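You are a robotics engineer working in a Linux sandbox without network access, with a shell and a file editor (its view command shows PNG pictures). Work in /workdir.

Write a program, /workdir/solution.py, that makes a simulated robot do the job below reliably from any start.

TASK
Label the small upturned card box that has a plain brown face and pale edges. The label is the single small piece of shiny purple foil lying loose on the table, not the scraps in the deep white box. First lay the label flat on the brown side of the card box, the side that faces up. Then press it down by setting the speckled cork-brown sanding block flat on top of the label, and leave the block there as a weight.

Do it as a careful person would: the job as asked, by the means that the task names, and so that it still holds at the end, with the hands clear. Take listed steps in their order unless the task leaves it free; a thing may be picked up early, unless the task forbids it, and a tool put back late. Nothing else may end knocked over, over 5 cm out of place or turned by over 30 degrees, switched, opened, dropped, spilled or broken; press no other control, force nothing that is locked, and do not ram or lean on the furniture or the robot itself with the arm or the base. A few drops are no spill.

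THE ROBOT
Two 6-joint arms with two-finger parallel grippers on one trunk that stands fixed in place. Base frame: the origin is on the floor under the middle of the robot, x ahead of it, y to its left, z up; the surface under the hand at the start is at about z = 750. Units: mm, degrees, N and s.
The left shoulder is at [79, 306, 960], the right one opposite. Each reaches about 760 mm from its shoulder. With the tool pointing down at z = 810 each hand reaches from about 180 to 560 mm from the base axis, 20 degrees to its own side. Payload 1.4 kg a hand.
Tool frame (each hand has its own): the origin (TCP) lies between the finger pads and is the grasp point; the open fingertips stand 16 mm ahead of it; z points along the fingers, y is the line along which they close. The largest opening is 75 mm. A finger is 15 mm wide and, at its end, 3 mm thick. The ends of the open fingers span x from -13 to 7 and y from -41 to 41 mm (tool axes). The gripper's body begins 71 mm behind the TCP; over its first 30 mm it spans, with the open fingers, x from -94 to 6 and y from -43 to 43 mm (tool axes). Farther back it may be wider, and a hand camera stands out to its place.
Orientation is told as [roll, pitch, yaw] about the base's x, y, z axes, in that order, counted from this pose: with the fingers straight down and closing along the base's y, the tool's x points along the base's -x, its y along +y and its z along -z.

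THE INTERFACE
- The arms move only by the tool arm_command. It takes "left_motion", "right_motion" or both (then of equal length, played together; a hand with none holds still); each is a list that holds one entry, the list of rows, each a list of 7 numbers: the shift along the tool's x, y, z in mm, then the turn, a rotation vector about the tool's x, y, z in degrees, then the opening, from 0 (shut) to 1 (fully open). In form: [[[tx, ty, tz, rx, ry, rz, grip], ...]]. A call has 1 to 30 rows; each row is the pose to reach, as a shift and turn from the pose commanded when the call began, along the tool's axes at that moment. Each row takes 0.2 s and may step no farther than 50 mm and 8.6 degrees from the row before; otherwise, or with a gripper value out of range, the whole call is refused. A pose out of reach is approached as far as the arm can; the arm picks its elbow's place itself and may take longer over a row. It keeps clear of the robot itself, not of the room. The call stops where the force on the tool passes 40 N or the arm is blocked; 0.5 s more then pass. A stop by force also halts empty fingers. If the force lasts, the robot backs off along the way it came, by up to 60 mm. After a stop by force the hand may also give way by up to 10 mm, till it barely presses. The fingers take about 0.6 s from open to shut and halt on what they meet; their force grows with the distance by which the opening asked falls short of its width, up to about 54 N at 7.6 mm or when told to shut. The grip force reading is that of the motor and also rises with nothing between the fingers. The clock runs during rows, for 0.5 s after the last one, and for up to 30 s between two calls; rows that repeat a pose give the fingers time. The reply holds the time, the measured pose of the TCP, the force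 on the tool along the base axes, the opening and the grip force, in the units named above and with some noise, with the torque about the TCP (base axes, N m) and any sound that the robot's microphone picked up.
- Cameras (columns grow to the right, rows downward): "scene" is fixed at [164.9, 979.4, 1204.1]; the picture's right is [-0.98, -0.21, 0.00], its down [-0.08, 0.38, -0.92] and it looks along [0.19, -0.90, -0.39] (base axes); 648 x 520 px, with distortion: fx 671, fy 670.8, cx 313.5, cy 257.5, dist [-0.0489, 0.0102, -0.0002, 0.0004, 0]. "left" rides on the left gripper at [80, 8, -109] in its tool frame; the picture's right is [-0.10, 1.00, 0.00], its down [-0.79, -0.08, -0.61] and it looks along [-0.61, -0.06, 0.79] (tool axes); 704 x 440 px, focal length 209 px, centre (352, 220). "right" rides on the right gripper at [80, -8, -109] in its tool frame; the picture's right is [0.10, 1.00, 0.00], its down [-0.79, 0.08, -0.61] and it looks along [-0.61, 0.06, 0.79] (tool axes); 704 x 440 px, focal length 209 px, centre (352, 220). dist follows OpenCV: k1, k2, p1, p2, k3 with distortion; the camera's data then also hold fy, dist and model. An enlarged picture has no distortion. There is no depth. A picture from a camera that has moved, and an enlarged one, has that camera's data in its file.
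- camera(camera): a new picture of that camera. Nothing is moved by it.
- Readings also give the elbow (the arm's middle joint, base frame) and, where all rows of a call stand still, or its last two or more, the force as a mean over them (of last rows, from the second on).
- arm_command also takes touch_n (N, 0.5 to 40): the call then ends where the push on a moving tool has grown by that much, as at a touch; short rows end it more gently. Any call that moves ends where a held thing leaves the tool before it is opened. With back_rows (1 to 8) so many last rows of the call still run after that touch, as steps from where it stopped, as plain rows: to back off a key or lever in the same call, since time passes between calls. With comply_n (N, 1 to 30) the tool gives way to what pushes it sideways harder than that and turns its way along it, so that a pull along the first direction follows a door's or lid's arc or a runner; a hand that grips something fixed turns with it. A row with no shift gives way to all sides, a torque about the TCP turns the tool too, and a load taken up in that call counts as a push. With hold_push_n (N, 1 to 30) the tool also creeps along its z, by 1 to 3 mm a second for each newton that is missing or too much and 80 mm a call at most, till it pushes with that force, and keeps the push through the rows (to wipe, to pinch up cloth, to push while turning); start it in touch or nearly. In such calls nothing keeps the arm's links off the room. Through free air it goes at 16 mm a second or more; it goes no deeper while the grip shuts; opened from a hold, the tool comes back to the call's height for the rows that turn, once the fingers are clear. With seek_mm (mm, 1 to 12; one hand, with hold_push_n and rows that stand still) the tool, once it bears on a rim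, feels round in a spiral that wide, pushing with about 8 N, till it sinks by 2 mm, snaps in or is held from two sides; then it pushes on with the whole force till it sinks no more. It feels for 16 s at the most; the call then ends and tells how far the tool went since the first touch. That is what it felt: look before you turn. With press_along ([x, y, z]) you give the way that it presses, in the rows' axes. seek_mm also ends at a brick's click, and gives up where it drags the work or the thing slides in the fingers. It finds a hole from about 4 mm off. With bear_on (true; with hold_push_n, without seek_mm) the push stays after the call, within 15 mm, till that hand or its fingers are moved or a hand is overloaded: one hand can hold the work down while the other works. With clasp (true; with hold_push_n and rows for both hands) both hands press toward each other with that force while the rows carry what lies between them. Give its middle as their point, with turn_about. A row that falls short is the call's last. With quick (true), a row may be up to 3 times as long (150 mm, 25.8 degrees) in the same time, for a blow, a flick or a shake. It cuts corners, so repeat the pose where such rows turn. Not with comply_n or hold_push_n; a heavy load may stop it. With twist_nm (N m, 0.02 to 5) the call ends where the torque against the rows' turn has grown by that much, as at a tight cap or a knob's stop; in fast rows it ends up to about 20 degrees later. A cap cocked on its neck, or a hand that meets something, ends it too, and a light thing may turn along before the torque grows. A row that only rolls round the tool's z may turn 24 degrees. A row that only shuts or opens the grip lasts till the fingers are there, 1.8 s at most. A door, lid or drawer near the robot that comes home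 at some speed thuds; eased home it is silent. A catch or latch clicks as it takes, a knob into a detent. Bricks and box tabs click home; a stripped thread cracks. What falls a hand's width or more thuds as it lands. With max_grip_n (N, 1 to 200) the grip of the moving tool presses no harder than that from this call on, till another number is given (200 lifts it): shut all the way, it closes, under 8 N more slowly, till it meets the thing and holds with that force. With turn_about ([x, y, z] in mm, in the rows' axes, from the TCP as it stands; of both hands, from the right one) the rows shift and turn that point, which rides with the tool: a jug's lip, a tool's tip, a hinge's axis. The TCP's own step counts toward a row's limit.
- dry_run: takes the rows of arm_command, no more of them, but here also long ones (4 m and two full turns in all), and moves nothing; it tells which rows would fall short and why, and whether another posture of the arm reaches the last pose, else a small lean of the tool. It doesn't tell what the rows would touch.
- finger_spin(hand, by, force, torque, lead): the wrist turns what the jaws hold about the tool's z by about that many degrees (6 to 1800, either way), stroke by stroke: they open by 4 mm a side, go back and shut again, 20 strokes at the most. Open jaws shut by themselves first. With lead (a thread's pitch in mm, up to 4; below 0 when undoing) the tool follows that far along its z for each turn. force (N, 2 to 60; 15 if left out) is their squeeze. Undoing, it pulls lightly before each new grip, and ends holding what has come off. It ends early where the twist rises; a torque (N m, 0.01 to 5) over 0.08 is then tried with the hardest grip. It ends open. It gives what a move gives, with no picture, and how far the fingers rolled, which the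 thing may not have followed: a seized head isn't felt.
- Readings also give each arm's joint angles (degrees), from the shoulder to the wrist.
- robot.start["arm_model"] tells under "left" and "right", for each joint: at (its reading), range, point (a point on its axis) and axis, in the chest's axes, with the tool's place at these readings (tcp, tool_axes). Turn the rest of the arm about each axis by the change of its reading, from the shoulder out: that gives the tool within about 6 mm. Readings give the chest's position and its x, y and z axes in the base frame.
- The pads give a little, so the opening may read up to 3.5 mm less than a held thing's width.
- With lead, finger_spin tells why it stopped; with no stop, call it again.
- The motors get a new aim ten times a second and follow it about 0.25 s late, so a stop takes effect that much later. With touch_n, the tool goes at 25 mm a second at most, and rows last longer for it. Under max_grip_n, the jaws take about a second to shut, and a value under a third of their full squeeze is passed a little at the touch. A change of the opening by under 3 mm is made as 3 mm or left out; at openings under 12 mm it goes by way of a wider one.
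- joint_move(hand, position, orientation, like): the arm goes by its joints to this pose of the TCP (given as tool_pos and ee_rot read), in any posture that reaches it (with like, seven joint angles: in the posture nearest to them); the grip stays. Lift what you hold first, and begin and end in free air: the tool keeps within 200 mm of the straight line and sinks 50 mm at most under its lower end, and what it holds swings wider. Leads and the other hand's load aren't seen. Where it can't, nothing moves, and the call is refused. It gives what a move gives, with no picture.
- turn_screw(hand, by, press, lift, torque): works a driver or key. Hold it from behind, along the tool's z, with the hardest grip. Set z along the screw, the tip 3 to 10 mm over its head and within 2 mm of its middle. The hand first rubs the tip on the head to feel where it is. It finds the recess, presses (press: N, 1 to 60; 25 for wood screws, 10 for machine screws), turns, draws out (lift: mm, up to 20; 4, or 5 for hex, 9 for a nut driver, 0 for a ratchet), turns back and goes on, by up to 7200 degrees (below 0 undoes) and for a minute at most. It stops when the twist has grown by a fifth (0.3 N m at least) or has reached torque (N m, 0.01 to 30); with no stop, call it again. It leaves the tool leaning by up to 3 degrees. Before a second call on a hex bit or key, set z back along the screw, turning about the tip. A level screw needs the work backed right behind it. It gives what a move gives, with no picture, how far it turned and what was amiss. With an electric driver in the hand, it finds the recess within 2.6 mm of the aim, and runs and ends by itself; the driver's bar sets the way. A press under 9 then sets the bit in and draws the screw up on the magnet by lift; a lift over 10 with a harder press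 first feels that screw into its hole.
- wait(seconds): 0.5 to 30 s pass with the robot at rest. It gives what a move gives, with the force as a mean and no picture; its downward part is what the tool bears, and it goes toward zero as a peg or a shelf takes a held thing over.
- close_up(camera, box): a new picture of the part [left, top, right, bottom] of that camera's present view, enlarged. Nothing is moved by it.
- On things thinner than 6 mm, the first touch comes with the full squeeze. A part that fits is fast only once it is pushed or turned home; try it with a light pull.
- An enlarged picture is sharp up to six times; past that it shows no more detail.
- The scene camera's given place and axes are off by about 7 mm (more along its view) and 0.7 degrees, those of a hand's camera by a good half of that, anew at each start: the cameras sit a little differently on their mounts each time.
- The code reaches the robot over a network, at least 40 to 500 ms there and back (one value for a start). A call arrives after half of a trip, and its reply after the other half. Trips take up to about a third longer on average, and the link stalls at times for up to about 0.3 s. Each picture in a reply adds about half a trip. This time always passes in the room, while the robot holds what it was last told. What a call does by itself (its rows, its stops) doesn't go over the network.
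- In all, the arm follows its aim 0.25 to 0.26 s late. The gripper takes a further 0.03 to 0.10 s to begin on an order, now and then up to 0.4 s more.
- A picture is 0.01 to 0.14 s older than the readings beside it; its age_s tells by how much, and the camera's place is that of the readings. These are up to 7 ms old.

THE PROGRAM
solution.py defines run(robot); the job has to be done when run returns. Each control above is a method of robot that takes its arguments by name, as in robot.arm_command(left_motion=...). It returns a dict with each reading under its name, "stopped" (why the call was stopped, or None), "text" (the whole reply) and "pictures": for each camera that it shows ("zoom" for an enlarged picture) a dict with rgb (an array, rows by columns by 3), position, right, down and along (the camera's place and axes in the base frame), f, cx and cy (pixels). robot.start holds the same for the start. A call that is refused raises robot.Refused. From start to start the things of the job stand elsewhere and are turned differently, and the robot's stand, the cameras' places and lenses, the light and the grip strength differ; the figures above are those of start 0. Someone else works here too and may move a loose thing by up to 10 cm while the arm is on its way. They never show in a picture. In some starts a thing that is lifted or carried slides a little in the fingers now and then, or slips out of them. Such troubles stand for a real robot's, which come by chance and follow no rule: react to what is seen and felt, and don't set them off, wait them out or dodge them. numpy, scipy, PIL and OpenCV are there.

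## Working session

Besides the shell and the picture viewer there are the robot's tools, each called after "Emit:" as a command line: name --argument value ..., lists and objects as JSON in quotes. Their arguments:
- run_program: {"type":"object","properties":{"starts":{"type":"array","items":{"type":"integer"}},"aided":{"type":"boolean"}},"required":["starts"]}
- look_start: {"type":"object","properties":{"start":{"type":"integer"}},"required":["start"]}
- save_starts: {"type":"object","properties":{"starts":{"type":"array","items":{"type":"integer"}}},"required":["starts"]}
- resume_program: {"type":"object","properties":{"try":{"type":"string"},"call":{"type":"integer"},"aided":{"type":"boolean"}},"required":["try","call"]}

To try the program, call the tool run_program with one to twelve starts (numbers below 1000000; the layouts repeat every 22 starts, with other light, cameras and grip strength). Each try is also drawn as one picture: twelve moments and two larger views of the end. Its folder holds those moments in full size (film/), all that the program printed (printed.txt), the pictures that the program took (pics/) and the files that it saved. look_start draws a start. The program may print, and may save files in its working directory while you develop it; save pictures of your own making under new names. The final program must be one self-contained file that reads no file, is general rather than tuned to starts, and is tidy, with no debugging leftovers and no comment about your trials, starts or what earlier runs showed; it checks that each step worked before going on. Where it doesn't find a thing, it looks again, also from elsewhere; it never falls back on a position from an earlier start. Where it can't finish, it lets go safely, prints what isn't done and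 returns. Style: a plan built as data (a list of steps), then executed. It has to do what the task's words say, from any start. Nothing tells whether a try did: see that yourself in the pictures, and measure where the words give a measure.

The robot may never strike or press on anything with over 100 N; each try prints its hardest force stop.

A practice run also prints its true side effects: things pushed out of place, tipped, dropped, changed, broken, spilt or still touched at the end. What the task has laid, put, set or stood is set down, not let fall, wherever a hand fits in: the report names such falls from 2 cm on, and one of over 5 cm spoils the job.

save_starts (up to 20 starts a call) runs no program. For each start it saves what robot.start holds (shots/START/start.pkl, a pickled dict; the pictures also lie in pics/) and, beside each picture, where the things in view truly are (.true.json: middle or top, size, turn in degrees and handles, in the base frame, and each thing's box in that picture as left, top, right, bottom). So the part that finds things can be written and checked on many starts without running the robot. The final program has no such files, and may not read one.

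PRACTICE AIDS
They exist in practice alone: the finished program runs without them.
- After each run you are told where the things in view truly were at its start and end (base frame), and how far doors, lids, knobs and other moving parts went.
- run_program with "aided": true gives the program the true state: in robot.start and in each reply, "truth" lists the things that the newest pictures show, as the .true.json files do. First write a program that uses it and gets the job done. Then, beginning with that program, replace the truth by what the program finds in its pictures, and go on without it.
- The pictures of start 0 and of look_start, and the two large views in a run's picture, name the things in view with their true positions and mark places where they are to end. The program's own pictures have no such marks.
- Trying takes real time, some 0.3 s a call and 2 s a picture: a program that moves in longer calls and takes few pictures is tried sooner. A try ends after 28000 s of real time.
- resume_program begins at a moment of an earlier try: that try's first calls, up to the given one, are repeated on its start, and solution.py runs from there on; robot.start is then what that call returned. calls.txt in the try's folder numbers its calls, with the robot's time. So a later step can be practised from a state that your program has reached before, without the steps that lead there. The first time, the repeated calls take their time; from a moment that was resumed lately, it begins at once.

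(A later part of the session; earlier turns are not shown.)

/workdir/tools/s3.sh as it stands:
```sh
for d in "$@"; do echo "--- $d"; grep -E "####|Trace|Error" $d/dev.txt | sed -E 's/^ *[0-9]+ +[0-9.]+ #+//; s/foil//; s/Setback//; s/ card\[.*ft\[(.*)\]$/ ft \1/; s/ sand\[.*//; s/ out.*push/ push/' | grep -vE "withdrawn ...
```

```bash
cd /workdir && ls runs | tail -5 && sh tools/s3.sh runs/070* | grep -E "^---|SHUT|END|!!!|RESYNC" | head -80
```

```text
070_start226
070_start227
070_start229
070_start230
070_start231
--- runs/070_start219
 SHUT w1.0 [379, 159, 753] L57/69 W48/43 y31 z[7, 5, 5, 0] o1.00
 END t138 [389, 327, 819] L59/70 W50/43 y2 z[0, 0, 0, 0] o1.00 ft 819.0, 849.0
--- runs/070_start220
 SHUT w1.1 [328, 210, 753] L56/69 W50/42 y28 z[2, 3, 0, 0] o1.00
 END t130 [379, 469, 819] L57/69 W50/43 y29 z[0, 0, 0, 0] o1.00 ft 819.0, 849.0
--- runs/070_start221
 SHUT w0.9 [330, -42, 753] L57/66 W48/42 y33 z[4, 0, 3, 9] o1.00
 END t219 [338, 168, 819] L68/69 W50/49 y95 z[0, 0, 0, 0] o1.00 ft 819.0, 849.0
--- runs/070_start222
 SHUT w1.3 [378, 158, 753] L55/69 W49/42 y30 z[4, 0, 4, 10] o1.00
 END t194 [438, 325, 819] L66/70 W50/49 y15 z[0, 0, 0, 0] o1.00 ft 819.0, 849.0
--- runs/070_start223
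 SHUT w1.1 [430, 110, 753] L55/65 W48/39 y32 z[1, 0, 6, 9] o0.98
 END t214 [451, 364, 819] L65/69 W50/48 y132 z[0, 0, 0, 0] o1.00 ft 819.0, 849.0
--- runs/070_start224
 SHUT w1.0 [329, 12, 755] L52/68 W47/41 y24 z[10, 0, 3, 1] o0.98
 END t142 [435, 218, 819] L59/69 W50/43 y55 z[0, 0, 0, 0] o1.00 ft 819.0, 849.0
--- runs/070_start225
 SHUT w1.0 [279, 8, 753] L57/69 W49/43 y34 z[7, 0, 0, 11] o1.00
!!!!! pick up the block ('the sanding block has gone from under the hand') [263, 237, 821] L60/69 W5
 END t170 [264, 237, 819] L69/70 W49/49 y-13 z[0, 0, 0, 0] o1.00 ft 819.0, 849.0
--- runs/070_start226
 SHUT w1.0 [371, 51, 754] L68/57 W41/46 y28 z[2, 0, 5, 10] o1.00
 END t178 [331, 195, 819] L70/60 W44/50 y-6 z[0, 0, 0, 0] o1.00 ft 819.0, 849.0
--- runs/070_start227
 SHUT w1.0 [320, 201, 756] L62/54 W43/48 y30 z[0, 2, 16, 20] o0.99
 END t123 [302, 302, 819] L70/61 W45/51 y20 z[0, 0, 0, 0] o1.00 ft 819.0, 849.0
--- runs/070_start229
 SHUT w1.0 [320, 201, 755] L67/56 W42/47 y29 z[1, 0, 14, 17] o1.00
!!!!! pick up the block ('the sanding block has gone from under the hand') [354, 361, 821] L68/58 W4
 END t134 [354, 360, 819] L71/58 W43/49 y94 z[0, 0, 0, 0] o1.00 ft 819.0, 849.0
--- runs/070_start230
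 SHUT w1.0 [330, 209, 753] L58/67 W49/41 y31 z[6, 5, 8, 0] o1.00
 END t137 [394, 346, 819] L58/71 W49/42 y-16 z[0, 0, 0, 0] o1.00 ft 819.0, 849.0
--- runs/070_start231
 SHUT w1.0 [382, 58, 758] L56/64 W48/41 y36 z[15, 14, 6, 0] o1.00
 END t192 [331, 269, 819] L57/69 W50/43 y92 z[0, 0, 0, 0] o1.00 ft 819.0, 849.0
```

```bash
cd /workdir && cat tools/build.sh && wc -l src/*.py && cat src/a_head.py src/b_arm.py
```

```text
#!/bin/sh
cd /workdir
cat src/a_head.py src/b_arm.py src/c_vision.py src/d_job.py > solution.py
[ "$1" = dev ] && cat tools/dev.py $2 >> solution.py
python3 -m py_compile solution.py && wc -l solution.py
  136 src/a_head.py
  329 src/b_arm.py
  347 src/c_vision.py
  576 src/d_job.py
 1388 total
"""Label the upturned card box with the purple foil and weigh the label down with the sanding block.

The left hand does the job. The right hand only brings a thing nearer if the left cannot reach it.
Lengths are in mm and angles in degrees, in the base frame unless said otherwise.
"""
from collections import namedtuple
from contextlib import contextmanager

import cv2
import numpy as np
from scipy.spatial.transform import Rotation

Thing = namedtuple("Thing", "name length width height")
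Place = namedtuple("Place", "xy yaw z")  # middle, direction of the long side, height of what it lies on
Hold = namedtuple("Hold", "offset turn below")  # a thing's place as seen from the fingertips that hold it

BOX = Thing("card box", 120.0, 92.0, 69.0)
BLOCK = Thing("sanding block", 110.0, 62.0, 30.0)
LABEL = Thing("label", 68.0, 48.0, 6.0)
PALE_EDGE = 2.0  # width of the rim round the box's brown face

TABLE_Z = 750.0
BOX_TOP = TABLE_Z + BOX.height
TRAVEL_Z = BOX_TOP + 45.0
WORK_AREA = np.array([[130.0, -420.0], [670.0, 660.0]])
PARKING = {"left": (260.0, 350.0), "right": (250.0, -380.0)}  # where a hand waits while the other one works

OPEN, SHUT = 75.0, 0.4  # openings; with the foil between them the fingers stay wider than SHUT
TIP_AHEAD = 16.0  # from the TCP to the ends of the fingers


class Setback(Exception):
    """A step did not have the effect that it should have had."""


# ---------------------------------------------------------------- geometry

def rotation(vector):
    return Rotation.from_rotvec(vector, degrees=True).as_matrix()


def rotation_vector(matrix):
    return Rotation.from_matrix(matrix).as_rotvec(degrees=True)


def spin(angle):
    return rotation([0.0, 0.0, angle])


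def pointing_down(yaw, pitch=0.0, roll=0.0):
    """Tool axes. The camera looks along `yaw`; a pitch swings the fingers that way, a roll lifts the left one."""
    return spin(yaw) @ rotation([roll, 0.0, 0.0]) @ rotation([0.0, -pitch, 0.0]) @ np.diag([-1.0, 1.0, -1.0])


def axes_of(picture):
    return Rotation.from_matrix(np.column_stack([picture[key] for key in ("right", "down", "along")])).as_matrix()


def direction(angle):
    return np.array([np.cos(np.radians(angle)), np.sin(np.radians(angle))])


def bearing(vector):
    return np.degrees(np.arctan2(vector[1], vector[0]))


def wrap(angle, period=360.0):
    return (angle + period / 2) % period - period / 2


def distance(a, b):
    return float(np.linalg.norm(np.subtract(a, b)))


def rectangle(place, length, width, height=0.0):
    """Corners of a level rectangle that lies `height` above a place."""
    along, across = direction(place.yaw) * length / 2, direction(place.yaw + 90) * width / 2
    return np.array([[*(place.xy + i * along + j * across), place.z + height]
                     for i, j in ((1, 1), (-1, 1), (-1, -1), (1, -1))])


def cuboid(thing, place):
    return np.vstack([rectangle(place, thing.length, thing.width, h) for h in (thing.height, 0.0)])


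def offset_in(place, xy):
    """Points as seen from a place: along and across its long side."""
    return (np.asarray(xy) - place.xy) @ spin(place.yaw)[:2, :2]


def moved(place, offset, turn=0.0):
    """The place that lies at this offset from another, in the other's own axes."""
    return Place(place.xy + spin(place.yaw)[:2, :2] @ offset, place.yaw + turn, place.z)


def carried(place, before, after):
    """Where a thing is once the rectangle on which it lies has gone from one place to another."""
    after = Place(after.xy, before.yaw + wrap(after.yaw - before.yaw, 180), place.z)
    return moved(after, offset_in(before, place.xy), place.yaw - before.yaw)


def held_place(hand, hold):
    return moved(hand, hold.offset, hold.turn)._replace(z=hand.z - hold.below)


def hand_place(place, hold, near_yaw):
    """Where the fingertips are when they hold a thing at this place; of the two yaws, the nearer one."""
    yaw = near_yaw + wrap(place.yaw - hold.turn - near_yaw, 180)
    return moved(Place(place.xy, yaw, place.z + hold.below), np.negative(hold.offset))


def hold_of(hand, place):
    return Hold(offset_in(hand, place.xy), place.yaw - hand.yaw, hand.z - place.z)


def above(place, height=0.0):
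    return np.array([*place.xy, place.z + height])


def hull(points):
    return points[cv2.convexHull(points.astype(np.float32), returnPoints=False)[:, 0]]


def beyond(polygon, points):
    """Signed distance of each point from each side of a convex polygon, positive outside."""
    sides = np.roll(polygon, -1, axis=0) - polygon
    normals = sides[:, ::-1] * [1, -1] / np.linalg.norm(sides, axis=1)[:, None]
    normals *= np.sign(((polygon - polygon.mean(axis=0)) * normals).sum(axis=1))[:, None]
    return points @ normals.T - (polygon * normals).sum(axis=1)


def gap(one, other):
    """Room between two convex polygons; negative where they overlap."""
    return max(beyond(one, other).min(axis=0).max(), beyond(other, one).min(axis=0).max())


# ---------------------------------------------------------------- arms

class Linkage:
    """Forward and inverse kinematics of one arm, up to the point between its fingertips."""

    # kept from each joint's ends: an almost straight elbow follows its rows badly, and the wrist may be misread
    MARGINS = np.array([[3.0, -3.0], [3.0, -3.0], [39.0, -18.0], [2.0, -7.0], [3.0, -3.0], [4.0, -4.0]])

    def __init__(self, model, chest):
        self.used = [i for i, (low, high) in enumerate(model["range"]) if high > low]
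        self.home = np.array(model["at"])[self.used]
        self.range = np.array(model["range"])[self.used] + self.MARGINS
        self.points = np.array(model["point"])[self.used] + chest
        axes = np.array(model["axis"])[self.used]
        self.axes = axes / np.linalg.norm(axes, axis=1)[:, None]
        self.tool = Rotation.from_matrix(np.transpose(model["tool_axes"])).as_matrix()
        self.tip = np.array(model["tcp"]) + chest + TIP_AHEAD * self.tool[:, 2]
        self.foot = self.points[0, :2]

    def _chain(self, joints):
        turn, shift, axes, points = np.eye(3), np.zeros(3), [], []
        for axis, point, own in zip(self.axes, self.points, rotation(self.axes * (joints - self.home)[:, None])):
            axes.append(turn @ axis)
            points.append(turn @ point + shift)
            turn, shift = turn @ own, shift + turn @ (point - own @ point)
        return turn @ self.tip + shift, turn @ self.tool, np.array(axes), np.array(points)

    def pose(self, joints):
        return self._chain(joints)[:2]

    def heading(self, joints):
        """Bearing of the upright plane in which the arm bends."""
        return joints[0] * self.axes[0, 2]

    def solve(self, position, axes, seed):
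        """Joint angles for a pose, or None if the arm has none."""
        joints = np.array(seed, float)
        for _ in range(40):
            at, facing, joint_axes, points = self._chain(joints)
            error = np.r_[position - at, rotation_vector(axes @ facing.T)]
            if np.abs(error).max() < 1e-3:
                return wrap(joints)
            jacobian = np.vstack([np.radians(np.cross(joint_axes, at - points)).T, joint_axes.T])
            step = np.linalg.lstsq(jacobian, error, rcond=None)[0]
            joints += step * min(1.0, 25.0 / np.abs(step).max())
        return None

    def allows(self, joints):
        return joints is not None and bool(((joints > self.range[:, 0]) & (joints < self.range[:, 1])).all())


# How far a hand's bias may change between two pictures: mostly, at worst, and as it seems when its load slides.
DRIFT, JUMP, SLIDING = (0.3, 0.3, 1.2), (1.0, 1.0, 4.0), (3.0, 3.0, 15.0)


class Calibration:
    """How a hand and its camera truly lie against the readings, learnt from the hand's own pictures."""

    def __init__(self, picture, position, axes):
        self.bias = np.zeros(3)  # lean about the arm's heading, lean across it, height
        self.spread = np.diag([3.0, 3.5, 5.0]) ** 2
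        self.twist, self.twist_spread = 0.0, 4.0 ** 2  # turn about the vertical
        self.sightings = {}
        self.nominal_mount = axes.T @ (picture["position"] - position)
        self.mount_shifts = []
        self.camera_axes = axes.T @ axes_of(picture)

    @property
    def mount(self):
        return self.nominal_mount + (np.median(self.mount_shifts, axis=0) if self.mount_shifts else 0.0)

    def error(self, heading, bias=None):
        """Shift, and turn about the fingertips, that lead from a read pose to the true one."""
        bias = self.bias if bias is None else bias
        return np.array([0.0, 0.0, bias[2]]), spin(self.twist) @ rotation(spin(heading) @ [bias[0], bias[1], 0.0])

    def learn_height(self, read_z, true_z):
        gain = self.spread[:, 2] / (self.spread[2, 2] + DRIFT[2] ** 2)
        self.bias = self.bias + gain * (true_z - read_z - self.bias[2])
        self.spread = self.spread - np.outer(gain, self.spread[2])
        self.bias[2] = true_z - read_z

    def learn_twist(self, thing, hand_xy, place):
        """A thing that stays put must seem to move against the hand; any angle between the two is the twist."""
        seen = spin(-self.twist)[:2, :2] @ (place.xy - hand_xy)
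        now = hand_xy, seen, place.yaw - self.twist
        before = self.sightings.setdefault(thing, now)
        moved, seemed = hand_xy - before[0], before[1] - seen
        span = np.linalg.norm(moved)
        if span < 50 and abs(np.linalg.norm(seemed) - span) < 8:
            return
        self.sightings[thing] = now
        if abs(np.linalg.norm(seemed) - span) < 5 + 0.04 * span and abs(wrap(now[2] - before[2], 180)) < 3:
            noise = np.degrees(4.0 / span) ** 2 + 1.0
            surprise = wrap(bearing(moved) - bearing(seemed) - self.twist)
            if surprise ** 2 < 9 * (self.twist_spread + noise):
                gain = self.twist_spread / (self.twist_spread + noise)
                self.twist += gain * surprise
                self.twist_spread *= 1 - gain


class Arm:
    """One arm with its fingers pointing down. Its poses are the calibrated ones of the point between the tips."""

    FAST, CARRY, SLOW, CREEP = 36.0, 22.0, 10.0, 5.0  # largest step of a row
    NEAREST = 205.0  # least x of the fingertips
    FRICTION = np.array([0.2, 0.7, 0.42, 0.32, 0.15, 0.32])  # how far a joint trails its aim
    SAG = np.array([0.0, -0.1, 0.1, -0.1, 0.0, -0.05])
    STIFFNESS = 350.0  # push of the soft arm for each mm that it is held up, times its reach
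    LEVEL = -0.6  # roll at which the two fingertips bear about alike

    def __init__(self, robot, side):
        self.robot, self.side = robot, side
        self.linkage = Linkage(robot.start["arm_model"][side], np.array(robot.start["chest position"]))
        self._take(robot.start)
        self.aim = self.joints.copy()
        self.opening, self.pitch, self.roll = OPEN, 0.0, self.LEVEL
        self.roll_step = 0.0
        self.grasp = None  # how it holds its load
        self.white = None
        self.calibration = Calibration(robot.start["pictures"][side], *self.linkage.pose(self.joints))

    def _read(self, position, axes, coarse):
        fine = self.linkage.solve(position, axes, coarse)
        self.joints = coarse if fine is None else fine

    def _take(self, reply):
        axes = Rotation.from_euler("xyz", reply[f"{self.side}_ee_rot"], degrees=True).as_matrix() @ pointing_down(0)
        self._read(reply[f"{self.side}_tool_pos"] + TIP_AHEAD * axes[:, 2], axes,
                   np.array(reply[f"{self.side}_joint angles"])[self.linkage.used])
        self.width = reply[f"{self.side}_grip_width"]

    def pose(self, joints=None, bias=None):
        joints = self.joints if joints is None else joints
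        position, axes = self.linkage.pose(joints)
        shift, turn = self.calibration.error(self.linkage.heading(joints), bias)
        return position + shift, turn @ axes

    @property
    def position(self):
        return self.pose()[0]

    @property
    def yaw(self):
        position, axes = self.pose()
        return self._unwound(position, bearing(axes[:, 1]) - 90)

    @property
    def place(self):
        return Place(self.position[:2], self.yaw, self.position[2])

    @property
    def load(self):
        return self.grasp and self.grasp.thing

    @property
    def hold(self):
        return self.grasp and self.grasp.hold

    @property
    def travel_z(self):
        """Height at which the hand and its load pass over the box and what lies on it."""
        return TRAVEL_Z + (0.0 if self.load is None else self.hold.below + self.grasp.droop)

    def heading(self, position):
        return bearing(position[:2] - self.linkage.foot)

    def _unwound(self, position, yaw):
        """The yaw as the wrist reaches it, counted on from the arm's heading."""
        return self.heading(position) + wrap(yaw - self.heading(position))

    def _solve(self, position, axes, seed):
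        for _ in range(2):
            if seed is not None:
                shift, turn = self.calibration.error(self.linkage.heading(seed))
                seed = self.linkage.solve(position - shift, turn.T @ axes, seed)
        return seed

    def reaches(self, position, yaw, pitch=None):
        """Whether the arm has this pose, with the hand and its camera clear of the stand and the other hand."""
        ahead, aside = direction(yaw)
        if position[0] < self.NEAREST + 25 * abs(aside) + 70 * max(0.0, -ahead):
            return False
        if distance(position[:2] + 60 * direction(yaw), PARKING["right" if self.side == "left" else "left"]) < 190:
            return False
        axes = pointing_down(yaw, self.pitch if pitch is None else pitch)
        return self.linkage.allows(self._solve(np.array(position, float), axes, self.linkage.home))

    def within_reach(self, position, yaw):
        """The position, drawn toward the middle of the arm's range as far as it has to be."""
        middle = np.r_[self.linkage.foot + [250.0, 0.0], min(position[2], self.travel_z)]
        for point in np.linspace(position, middle, 2 + int(distance(position, middle) / 10)):
            if self.reaches(point, yaw):
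                return point
        raise Setback(f"the {self.side} arm cannot get near {np.round(position)}")

    def _play(self, aims, openings):
        """Send joint aims as rows of tool poses."""
        for first in range(0, len(aims), 30):
            position, axes = self.linkage.pose(self.aim)
            rows = []
            for aim, opening in zip(aims[first:first + 30], openings[first:first + 30]):
                to, facing = self.linkage.pose(aim)
                shift = to - position - TIP_AHEAD * (facing - axes)[:, 2]
                rows.append(np.r_[axes.T @ shift, rotation_vector(axes.T @ facing), opening / OPEN].tolist())
            reply = self.robot.arm_command(**{f"{self.side}_motion": [rows]})
            self._take(reply)
            self.aim, self.opening = aim, opening
            if reply["stopped"]:
                self.aim = self.joints.copy()
                raise Setback(f"the {self.side} arm was stopped: {reply['stopped']}")
            if "out of reach" in reply["text"]:
                self.aim = min(aims, key=lambda aim: distance(aim, self.joints))
                raise Setback(f"the {self.side} arm fell short of a pose")

    def move(self, position, yaw=None, pace=FAST):
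        """Go in a straight line, leading each joint by as much as it trails; tell the joint angles of the goal."""
        goal, (start, axes), start_yaw = np.array(position, float), self.pose(), self.yaw
        turn = 0.0 if yaw is None else self._unwound(goal, yaw) - start_yaw
        lean = rotation_vector(axes @ pointing_down(start_yaw, self.pitch, self.roll).T)
        swing = abs(turn) + np.linalg.norm(lean)
        count = int(np.ceil(1.5 * max(distance(start, goal) / pace, swing / min(6.5, pace / 4), 1.0)))
        lead = np.clip(self.aim - self.joints - self.SAG, -1.6 * self.FRICTION, 1.6 * self.FRICTION)
        joints, anchor, slack = self.joints, self.joints, self.joints + self.SAG + lead
        aims = list(np.linspace(self.aim, slack, 1 + int(np.abs(slack - self.aim).max() / 2.5))[1:])
        for share in np.linspace(0, 1, count + 1)[1:]:
            share = share * share * (3 - 2 * share)
            facing = rotation((1 - share) * lean) @ pointing_down(start_yaw + share * turn, self.pitch, self.roll)
            joints = self._solve(start + share * (goal - start), facing, joints)
            if joints is None:
                raise Setback(f"the {self.side} arm cannot reach {np.round(goal)}")
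            way = np.sign(joints - anchor) * (np.abs(joints - anchor) > 0.06)
            lead = np.where(way != 0, way * np.maximum(self.FRICTION, way * lead * (count < 5)), lead)
            anchor = np.where(way != 0, joints, anchor)
            aims.append(joints + self.SAG + lead)
        self._play(aims + aims[-1:], [self.opening] * (len(aims) + 1))
        return joints

    def _fly(self, position, yaw, pace):
        """Move through free air, where a large error can only mean that the robot's aim is not the one kept here."""
        joints = self.move(self.within_reach(position, yaw), yaw, pace)
        (goal, facing), (at, axes) = self.pose(joints), self.pose()
        if distance(at, goal) > 6 or np.linalg.norm(rotation_vector(axes @ facing.T)) > 2:
            self.aim = self.aim + self.joints - joints

    def rise(self):
        here = self.place
        if here.z < self.travel_z - 6:
            self._fly([*here.xy, self.travel_z], here.yaw, self.CARRY)

    def travel(self, position, yaw, upright=False):
        """Rise, then go as near as the arm can to a position at the height of travel or over it."""
        self.rise()
        if upright and self.load is None:
            self.pitch = 0.0
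        self._fly([*position[:2], max(position[2], self.travel_z)], yaw, self.CARRY if self.load else self.FAST)

    def settle(self, position, yaw, pace=SLOW):
        """Move, then correct if the readings are well off."""
        self.move(position, yaw, pace)
        for _ in range(2):
            if distance(self.position, position) > 4:
                self.move(position, yaw, self.SLOW)

    def touch_lightly(self, hand, search=14.0, step=1.5):
        """Sink at a place in small steps until the tips no longer keep up, which has to be near its height."""
        self.move(above(hand, search), hand.yaw, self.CREEP)
        lead, lags = self.aim - self.joints, [0.0]
        position, axes = self.pose()
        for depth in np.arange(step, 2 * search, step):
            joints = self._solve(position - [0.0, 0.0, depth], axes, self.joints)
            self._play([joints + lead], [self.opening])
            lags.append(self.position[2] - (position[2] - depth))
            steps, rise = (3, 2.0) if depth < search - 4 else (2, 0.75)  # high up it takes more to be sure
            if lags[-1] - min(lags[-1 - steps:]) > rise * step:
                return
        raise Setback(f"the {self.side} hand did not touch down at the height of {hand.z:.0f}")

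    def depth_for(self, hand, push):
        """How far below a surface the tips have to aim in order to push on it with about so many newtons."""
        return max(4.0, push * distance(hand.xy, self.linkage.foot) / self.STIFFNESS)

    def bear_down(self, hand, push, search=12.0):
        """Sink at a place until the tips stay so far above their aim that they push as hard as asked."""
        lag = self.depth_for(hand, push)
        for depth in np.arange(lag, lag + search, 2.5):
            self.move(above(hand, -depth), hand.yaw, self.CREEP)
            if self.position[2] > hand.z + search:
                break
            if self.position[2] - (hand.z - depth) > lag:
                return
            hand = hand._replace(xy=self.position[:2])  # a sideways pull would tilt the hand
        raise Setback(f"the {self.side} hand did not come to bear at the height of {hand.z:.0f}")

    def ease(self, finger):
        """From the next move on, bear less on the left (1) or right (-1) finger; by less if it was the other last."""
        self.roll_step = finger * (0.3 if finger * self.roll_step < -0.1 else 0.55)
        self.roll = np.clip(self.roll + self.roll_step, -3.0, 2.0)

    @contextmanager
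    def bearing_on(self, finger):
        """For a while, bear the harder on the left (1) or right (-1) finger."""
        roll, self.roll = self.roll, self.LEVEL - 0.8 * finger
        try:
            yield
        finally:
            self.roll = roll

    def grip(self, *openings):
        """Take the fingers through these openings, one after the other."""
        self._play([self.aim] * (len(openings) + 1), [*openings, openings[-1]])

    def grip_slowly(self, opening):
        """Move the fingers in small steps with a rest after each: foil that is pushed fast whips up and crumples."""
        for step in np.linspace(self.opening, opening, 1 + max(1, round(abs(opening - self.opening) / 5)))[1:]:
            self.grip(step)

    def let_go(self, *openings):
        self.grasp = None
        self.grip(*openings)

    def look(self):
        """A picture of the hand's camera, whose place also tells where the arm has come to rest."""
        picture = self.robot.camera(camera=self.side)["pictures"][self.side]
        axes = axes_of(picture) @ self.calibration.camera_axes.T
        self._read(picture["position"] - axes @ self.calibration.nominal_mount, axes, self.joints)
        return View(self, picture)
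```

```bash
cd /workdir && cat src/c_vision.py
```

```text
# ---------------------------------------------------------------- seeing

def grown(mask, radius):
    disc = cv2.getStructuringElement(cv2.MORPH_ELLIPSE, (2 * radius + 1, 2 * radius + 1))
    return cv2.dilate(mask.astype(np.uint8), disc) > 0


def shrunk(mask, radius):
    return ~grown(~mask, radius)


def table_grid(cell):
    """Points all over the work area, as rows along x and columns along y."""
    return np.stack(np.meshgrid(*(np.arange(*span, cell) for span in WORK_AREA.T), indexing="ij"), axis=-1)


class View:
    """A picture of a hand's camera, sorted into colours, with the geometry to measure in it."""

    FINGERTIP = (6.5, 1.9, -0.5)  # the corner that the camera sees: tool x, y beyond the opening, z

    def __init__(self, arm, picture):
        self.arm, self.joints = arm, arm.joints
        self.focal, self.centre = picture["f"], np.array([picture["cx"], picture["cy"]])
        self.shape = picture["rgb"].shape[:2]
        rgb = cv2.GaussianBlur(picture["rgb"].astype(np.float32), (0, 0), 0.8) + 2
        rgb /= self._white(rgb)
        red, green, blue = np.log(rgb).transpose(2, 0, 1)
        self.brightness = rgb.max(axis=2)
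        self.purple = (red - green > 0.3) & (blue - green > 0.3) & (self.brightness > 0.1)
        self.brown = ((red - blue > 0.45) & (red - green > 0.19) & (red - green < 0.52) & (green - blue > 0.12)
                      & (green - blue < 0.75) & (self.brightness > 0.3))
        self.pale = (np.abs(red - blue) < 0.45) & (self.brightness > 0.38) & ~self.purple
        self.cloth = self.pale & (np.abs(red - blue) < 0.22) & (np.abs(red - green) < 0.12)
        self.dark = (self.brightness <= 0.38) & (np.abs(red - blue) < 0.45) & ~self.purple
        grain = cv2.medianBlur(cv2.cornerMinEigenVal(red, 7), 5)
        self.speckled = self.brown & (grain > 0.018 ** 2) & ~grown(self.purple, 7)
        self.hidden = self.dark.copy()
        if arm.load is None and arm.width > OPEN - 2:
            self._learn_mount()

    def hide(self, thing, place):
        """Leave out of account the part of the picture that a thing covers."""
        self.hidden |= grown(self.region(cuboid(thing, place)), 8)

    def _white(self, rgb):
        """Colour of the tablecloth, against which all other colours are judged."""
        samples = self.sample(rgb, table_grid(10.0), TABLE_Z).reshape(-1, 3)
        samples = samples[samples.min(axis=1) > np.maximum(25, 0.5 * samples.max(axis=1))]
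        if len(samples) > 60:  # of what is not gaudy, the cloth has the most blue
            tint = np.log(samples[:, :2] / samples[:, 1:])
            cast = np.median(tint[samples[:, 2] >= np.percentile(samples[:, 2], 80)], axis=0)
            off = np.abs(tint - cast).max(axis=1)
            samples = samples[off <= max(0.12, off.min())]
            self.arm.white = np.median(samples[samples[:, 1] > 0.65 * np.percentile(samples[:, 1], 95)], axis=0)
        return np.percentile(rgb, 85, axis=(0, 1)) if self.arm.white is None else self.arm.white

    def camera(self, bias=None):
        position, axes = self.arm.pose(self.joints, bias)
        return position + axes @ self.arm.calibration.mount, axes @ self.arm.calibration.camera_axes

    def project(self, points, bias=None):
        origin, axes = self.camera(bias)
        local = (np.asarray(points) - origin) @ axes
        return self.centre + self.focal * local[..., :2] / np.maximum(local[..., 2:], 1.0)

    def slant(self, xy, z):
        """How many times as far to the side of the camera as below it these points lie."""
        origin = self.camera()[0]
        return np.linalg.norm(xy - origin[:2], axis=-1) / (origin[2] - z)

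    def on_level(self, pixels, z):
        """Where the lines of sight through these pixels meet a level plane."""
        origin, axes = self.camera()
        rays = np.c_[(pixels - self.centre) / self.focal, np.ones(len(pixels))] @ axes.T
        return origin[:2] + rays[:, :2] * (z - origin[2]) / np.minimum(rays[:, 2:], -1e-3)

    def sample(self, image, grid, z):
        """The image as a map from above, of a level plane; 0 where the picture does not show it."""
        pixels = self.project(np.dstack([grid, np.full(grid.shape[:2], z)])).astype(np.float32)
        return cv2.remap(image.astype(np.float32), np.clip(pixels, -9, 9999), None, cv2.INTER_LINEAR)

    def region(self, points):
        """Mask of what a convex body with these corners covers."""
        mask = np.zeros(self.shape, np.uint8)
        cv2.fillConvexPoly(mask, np.int32(np.round(np.clip(hull(self.project(points)), -9999, 9999))), 1)
        return mask > 0

    def _learn_mount(self):
        """Find how the camera sits on the hand from where it sees the two fingertips."""
        calibration, equations, values = self.arm.calibration, [], []
        right, down, along = calibration.camera_axes.T
        for side in (-1, 1):
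            x, outward, z = self.FINGERTIP
            tip = np.array([x, side * (self.arm.width / 2 + outward), z]) - calibration.nominal_mount
            pixel = self._fingertip(self.centre + self.focal * np.array([tip @ right, tip @ down]) / (tip @ along))
            if pixel is None:
                return
            for axis, slope in zip((right, down), (pixel - self.centre) / self.focal):
                equations.append(axis - slope * along)
                values.append(equations[-1] @ tip)
        shift = np.linalg.lstsq(np.array(equations), np.array(values), rcond=None)[0]
        if np.linalg.norm(shift) < 15 and np.abs(np.array(equations) @ shift - values).max() < 0.8:
            calibration.mount_shifts.append(shift)

    def _fingertip(self, near, reach=26, zoom=4):
        """The point of the dark finger that rises into a window round `near`, if it stands out clearly."""
        left, top = np.int32(near) - reach
        window = np.s_[top:top + 2 * reach, left:left + 2 * reach]
        light = cv2.resize(np.where(self.purple, 1.0, self.brightness)[window], None, fx=zoom, fy=zoom,
                           interpolation=cv2.INTER_CUBIC)
        level = 0.5 * (np.percentile(light[-8 * zoom:], 8) + np.percentile(light, 60))
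        labels = cv2.connectedComponents((light < level).astype(np.uint8), connectivity=4)[1]
        rising = labels[-1][labels[-1] > 0]
        if level < 0.3 or not len(rising):
            return None
        rows, columns = np.nonzero(labels == np.bincount(rising).argmax())
        end, neck = columns[rows < rows.min() + 2 * zoom], columns[rows < rows.min() + 9 * zoom]
        if not 2 * zoom < rows.min() < (2 * reach - 10) * zoom or np.ptp(end) > 8 * zoom or np.ptp(neck) > 17 * zoom:
            return None
        return np.array([left, top]) + (np.array([end.mean(), rows.min() - 0.5]) + 0.5) / zoom - 0.5


def outline_points(thing, place):
    """Corners of the part of a thing that shows as one brown patch."""
    if thing is BOX:
        return rectangle(place, BOX.length - 2 * PALE_EDGE, BOX.width - 2 * PALE_EDGE, BOX.height)
    return cuboid(thing, place)


def likely_places(view, thing, patch, z, count=5, cell=4.0):
    """Places where a map from above shows a patch of the size of the thing's top."""
    grid = table_grid(cell)
    votes = np.where(patch | view.purple & (thing is BOX), 1.0, -1.0)
    seen = view.sample(np.where(view.hidden, 0.0, votes), grid, z + thing.height)
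    span = np.arange(-88.0, 89.0, cell)
    around = np.stack(np.meshgrid(span, span, indexing="ij"), axis=-1)
    yaws, scores = np.arange(0.0, 180.0, 7.5), []
    for yaw in yaws:
        out = (np.abs(offset_in(Place(0.0, yaw, z), around)) - [thing.length / 2, thing.width / 2]).max(axis=-1)
        inside, ring = out < -2, (out > 2) & (out < 14)
        kernel = inside / inside.sum() - 0.7 * ring / ring.sum()
        scores.append(cv2.filter2D(seen, -1, kernel, borderType=cv2.BORDER_CONSTANT))
    best, best_yaw = np.max(scores, axis=0), yaws[np.argmax(scores, axis=0)]
    best[view.slant(grid, z + thing.height) > 3] = 0
    for _ in range(count):
        index = np.unravel_index(best.argmax(), best.shape)
        if best[index] < 0.5:
            return
        yield Place(grid[index], best_yaw[index], z)
        best[np.linalg.norm(grid - grid[index], axis=-1) < 45] = 0


Fit = namedtuple("Fit", "place bias spread support doubt")


def fit_outline(view, thing, patch, edge, guess, play):
    """Fit the thing's outline, and with it the hand's bias, to the edge of the patch found at `guess`.

    `play` is how far the bias may have changed since it was learnt: lean about and across the heading, height.
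    `support` is the share of the outline that lies on that edge, `doubt` the share in plain view that does not.
    """
    calibration = view.arm.calibration
    labels = cv2.connectedComponents(patch.astype(np.uint8), connectivity=4)[1]
    covered = np.bincount(labels[view.region(outline_points(thing, guess)) & patch], minlength=1)
    if covered.max() < 150:
        return None
    patch = np.isin(labels, np.flatnonzero(covered > 0.15 * covered.max()))
    contours = cv2.findContours(patch.astype(np.uint8), cv2.RETR_EXTERNAL, cv2.CHAIN_APPROX_NONE)[0]
    points = np.vstack(contours)[:, 0]
    points = points[edge[points[:, 1], points[:, 0]]].astype(float)
    origin, axes = view.camera()
    per_mm = view.focal / max(40.0, ([*guess.xy, guess.z + thing.height] - origin) @ axes[:, 2])

    def outline(state):
        return hull(view.project(outline_points(thing, Place(state[:2], state[2], guess.z)), state[3:]))

    def misfit(state, chosen):
        return beyond(outline(state), chosen).max(axis=1) + 0.45

    start = np.r_[guess.xy, guess.yaw, calibration.bias]
    prior = np.diag([30.0 ** -2, 30.0 ** -2, 20.0 ** -2, 0, 0, 0])
    prior[3:, 3:] = np.linalg.inv(calibration.spread + np.diag(play) ** 2)
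    state, noise = start.copy(), 0.35 if thing is BOX else 1.2 if guess.z == TABLE_Z else 3.5
    for gate in (14, 11, 8, 6, 4, 3, 2, 1.5, 1.5):
        gate = max(gate * per_mm, 2.0, min(3 * noise, 5.0))
        chosen = points[np.abs(misfit(state, points)) < gate]
        if len(chosen) < 30:
            return None
        errors = misfit(state, chosen)
        slopes = np.column_stack([(misfit(state + 0.01 * unit, chosen) - errors) / 0.01 for unit in np.eye(6)])
        weights = 16 / (len(chosen) * max(noise, gate / 6) ** 2) / (1 + (3 * errors / gate) ** 2)
        information = slopes.T @ (weights[:, None] * slopes) + prior
        state = state - np.linalg.solve(information, slopes.T @ (weights * errors) + prior @ (state - start))

    place, corners = Place(state[:2], state[2], guess.z), outline(state)
    if np.abs(corners).max() > 3000:
        return None
    rim = np.vstack([np.linspace(a, b, int(distance(a, b) / 2) + 2)
                     for a, b in zip(corners, np.roll(corners, -1, axis=0))])
    on_edge = np.linalg.norm(rim[:, None] - chosen, axis=-1).min(axis=1) < 2 + noise + 0.5 * per_mm
    pixels = np.clip(np.int32(np.round(rim)), 0, np.subtract(view.shape[::-1], 1))
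    in_view = ~blind_spots(view)[pixels[:, 1], pixels[:, 0]]
    inside = np.zeros(view.shape, np.uint8)
    cv2.fillConvexPoly(inside, np.int32(corners), 1)
    inside = shrunk(inside > 0, 3) & ~grown(view.hidden | view.purple, 3)
    if not inside.any() or (view.speckled[inside].mean() > 0.3) != (thing is BLOCK):
        return None
    unfilled = 1 - patch[inside].mean()
    return Fit(place, state[3:], np.linalg.inv(information)[3:, 3:], on_edge.mean(),
               max((in_view & ~on_edge).mean(), unfilled))


def blind_spots(view):
    """Where an outline cannot be judged: beside what is hidden or purple, and at the picture's border."""
    blind = grown(view.hidden | view.purple, 3)
    blind[:3] = blind[-3:] = blind[:, :3] = blind[:, -3:] = True
    return blind


def fit_solid(view, thing, z, expected=None):
    """The best fit of the box or the block, or None. Where it is expected, a smaller part of its outline will do."""
    if z > TABLE_Z:  # only its speckle tells the block from the brown face under it
        patch, edge = shrunk(grown(view.speckled, 2), 2), ~blind_spots(view)
    else:
        patch, edge = view.brown, grown(view.pale, 3) & ~blind_spots(view)
    patch = grown(shrunk(patch & ~view.hidden, 1), 1)
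    plays = [SLIDING] if thing is view.arm.load else [DRIFT, JUMP]
    fit = expected and expected.z == z and fit_outline(view, thing, patch, edge, expected, plays[0])
    if fit and fit.support > 0.3 and fit.doubt < 0.25 * fit.support:
        return fit
    guesses = list(likely_places(view, thing, patch, z))
    for play in plays:
        fits = [fit_outline(view, thing, patch, edge, guess, play) for guess in guesses]
        fits = [fit for fit in fits if fit and fit.support > 0.6 and fit.doubt < 0.25]
        if fits:
            return max(fits, key=lambda fit: fit.support - fit.doubt)
    return None


def find_solid(view, thing, expected=None):
    """The place of the box or the block on the table, or None. The hand's calibration learns from it."""
    fit = fit_solid(view, thing, TABLE_Z, expected)
    if fit is None:
        return None
    calibration, hand_xy = view.arm.calibration, view.arm.pose(view.joints)[0][:2]
    calibration.bias, calibration.spread = fit.bias, fit.spread
    twist = calibration.twist
    if fit.support > 0.6:
        calibration.learn_twist(thing, hand_xy, fit.place)
    twist = calibration.twist - twist
    return Place(hand_xy + spin(twist)[:2, :2] @ (fit.place.xy - hand_xy), fit.place.yaw + twist, fit.place.z)


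def lies_on(box, xy, margin=0.0):
    return bool((np.abs(offset_in(box, xy)) < [BOX.length / 2 - margin, BOX.width / 2 - margin]).all())


def find_block_on(view, box, expected=None):
    """The place of the block if it stands on the box, or None."""
    if (view.speckled & ~view.hidden & view.region(outline_points(BOX, box))).sum() < 400:
        return None
    fit = fit_solid(view, BLOCK, BOX_TOP, expected)
    return fit.place if fit and lies_on(box, fit.place.xy) else None


Sheet = namedtuple("Sheet", "place length width outline openness")  # openness: the share of its area that it covers


def purple_patches(view):
    """Outlines of the purple patches that lie by themselves in full view; scraps among other foils do not."""
    purple = view.purple & ~view.hidden
    count, labels = cv2.connectedComponents(grown(purple, 3).astype(np.uint8))
    at_border = np.r_[labels[0], labels[-1], labels[:, 0], labels[:, -1]]
    for index in np.setdiff1d(np.flatnonzero(np.bincount(labels[purple], minlength=count) >= 30), at_border):
        patch = (labels == index) & purple
        ring = grown(patch, 9) & ~grown(patch, 4) & ~view.hidden & ~purple
        if ring.any() and (view.pale | view.brown)[ring].mean() > 0.8:
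            yield hull(np.argwhere(patch)[:, ::-1]).astype(float)


def sheet_on(view, pixels, z):
    """The sheet that has this outline in the picture, if it lies at the height z."""
    outline = hull(view.on_level(pixels, z + LABEL.height)).astype(np.float32)
    middle, sides, yaw = cv2.minAreaRect(outline)
    place = Place(np.array(middle), yaw + (90 if sides[1] > sides[0] else 0), z)
    return Sheet(place, max(sides), min(sides), outline, cv2.contourArea(outline) / (LABEL.length * LABEL.width))


def find_label(view, box, expected=None):
    """The purple sheet on the box or on the table, or None. Folds of the cloth may part it into several patches."""
    patches, sheets = list(purple_patches(view)), []
    for pixels in patches:
        z = BOX_TOP if box and lies_on(box, sheet_on(view, pixels, BOX_TOP).place.xy) else TABLE_Z
        for other in patches:
            if sheet_on(view, np.vstack([pixels, other]), z).length < 1.2 * LABEL.length:
                pixels = np.vstack([pixels, other])
        sheet = sheet_on(view, pixels, z)
        in_area = (np.clip(sheet.place.xy, *WORK_AREA) == sheet.place.xy).all()
        if in_area and sheet.width > 0.35 * LABEL.width and 0.5 < sheet.length / LABEL.length < 1.5:
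            sheets.append(sheet)
    sheet = max(sheets, key=lambda sheet: sheet.openness, default=None)
    if sheet and expected and sheet.length < 0.85 * LABEL.length:  # so creased that either side may be the long one
        if abs(wrap(sheet.place.yaw - expected.yaw, 180)) > 45:
            return sheet._replace(place=moved(sheet.place, (0.0, 0.0), 90.0), length=sheet.width, width=sheet.length)
    return sheet


def foil_beside(view, block, cell=2.0):
    """The place of the foil that shows round the block on the box, or None if there is next to none."""
    grid = table_grid(cell)
    foil = grid[(view.sample(view.purple, grid, BOX_TOP) > 0.5) & (np.linalg.norm(grid - block.xy, axis=-1) < 130)]
    return block._replace(xy=foil.mean(axis=0)) if len(foil) * cell ** 2 > 0.1 * LABEL.length * LABEL.width else None


def label_offset(view):
    """The middle of the foil round the fingertips, as seen from them, or None if there is none."""
    hand = view.arm.place
    near = view.region(cuboid(LABEL._replace(length=100.0, width=110.0), hand))
    pixels = np.argwhere(view.purple & near)[:, ::-1]
    if len(pixels) < 100:
        return None
    extent = offset_in(hand, sheet_on(view, hull(pixels).astype(float), hand.z).outline)
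    return (extent.min(axis=0) + extent.max(axis=0)) / 2


def label_hold(view):
    """How the label lies between the fingertips, or None if it is not there."""
    arm, offset = view.arm, label_offset(view)
    if offset is None or arm.width < SHUT:
        return None
    return arm.hold if arm.grasp.droop else arm.hold._replace(offset=offset)


def block_hold(view):
    """How the block lies in the fingers, or None if they are empty."""
    arm = view.arm
    if abs(arm.width - (BLOCK.width - 2)) > 5:
        return None
    expected = held_place(arm.place, arm.hold)
    fit = fit_solid(view, BLOCK, expected.z, expected)
    if fit is None or distance(fit.place.xy, expected.xy) > 30:
        return arm.hold
    slid = fit.bias[2] - arm.calibration.bias[2]
    return arm.hold._replace(offset=(offset_in(arm.place, fit.place.xy)[0], 0.0), below=arm.hold.below + slid)
```

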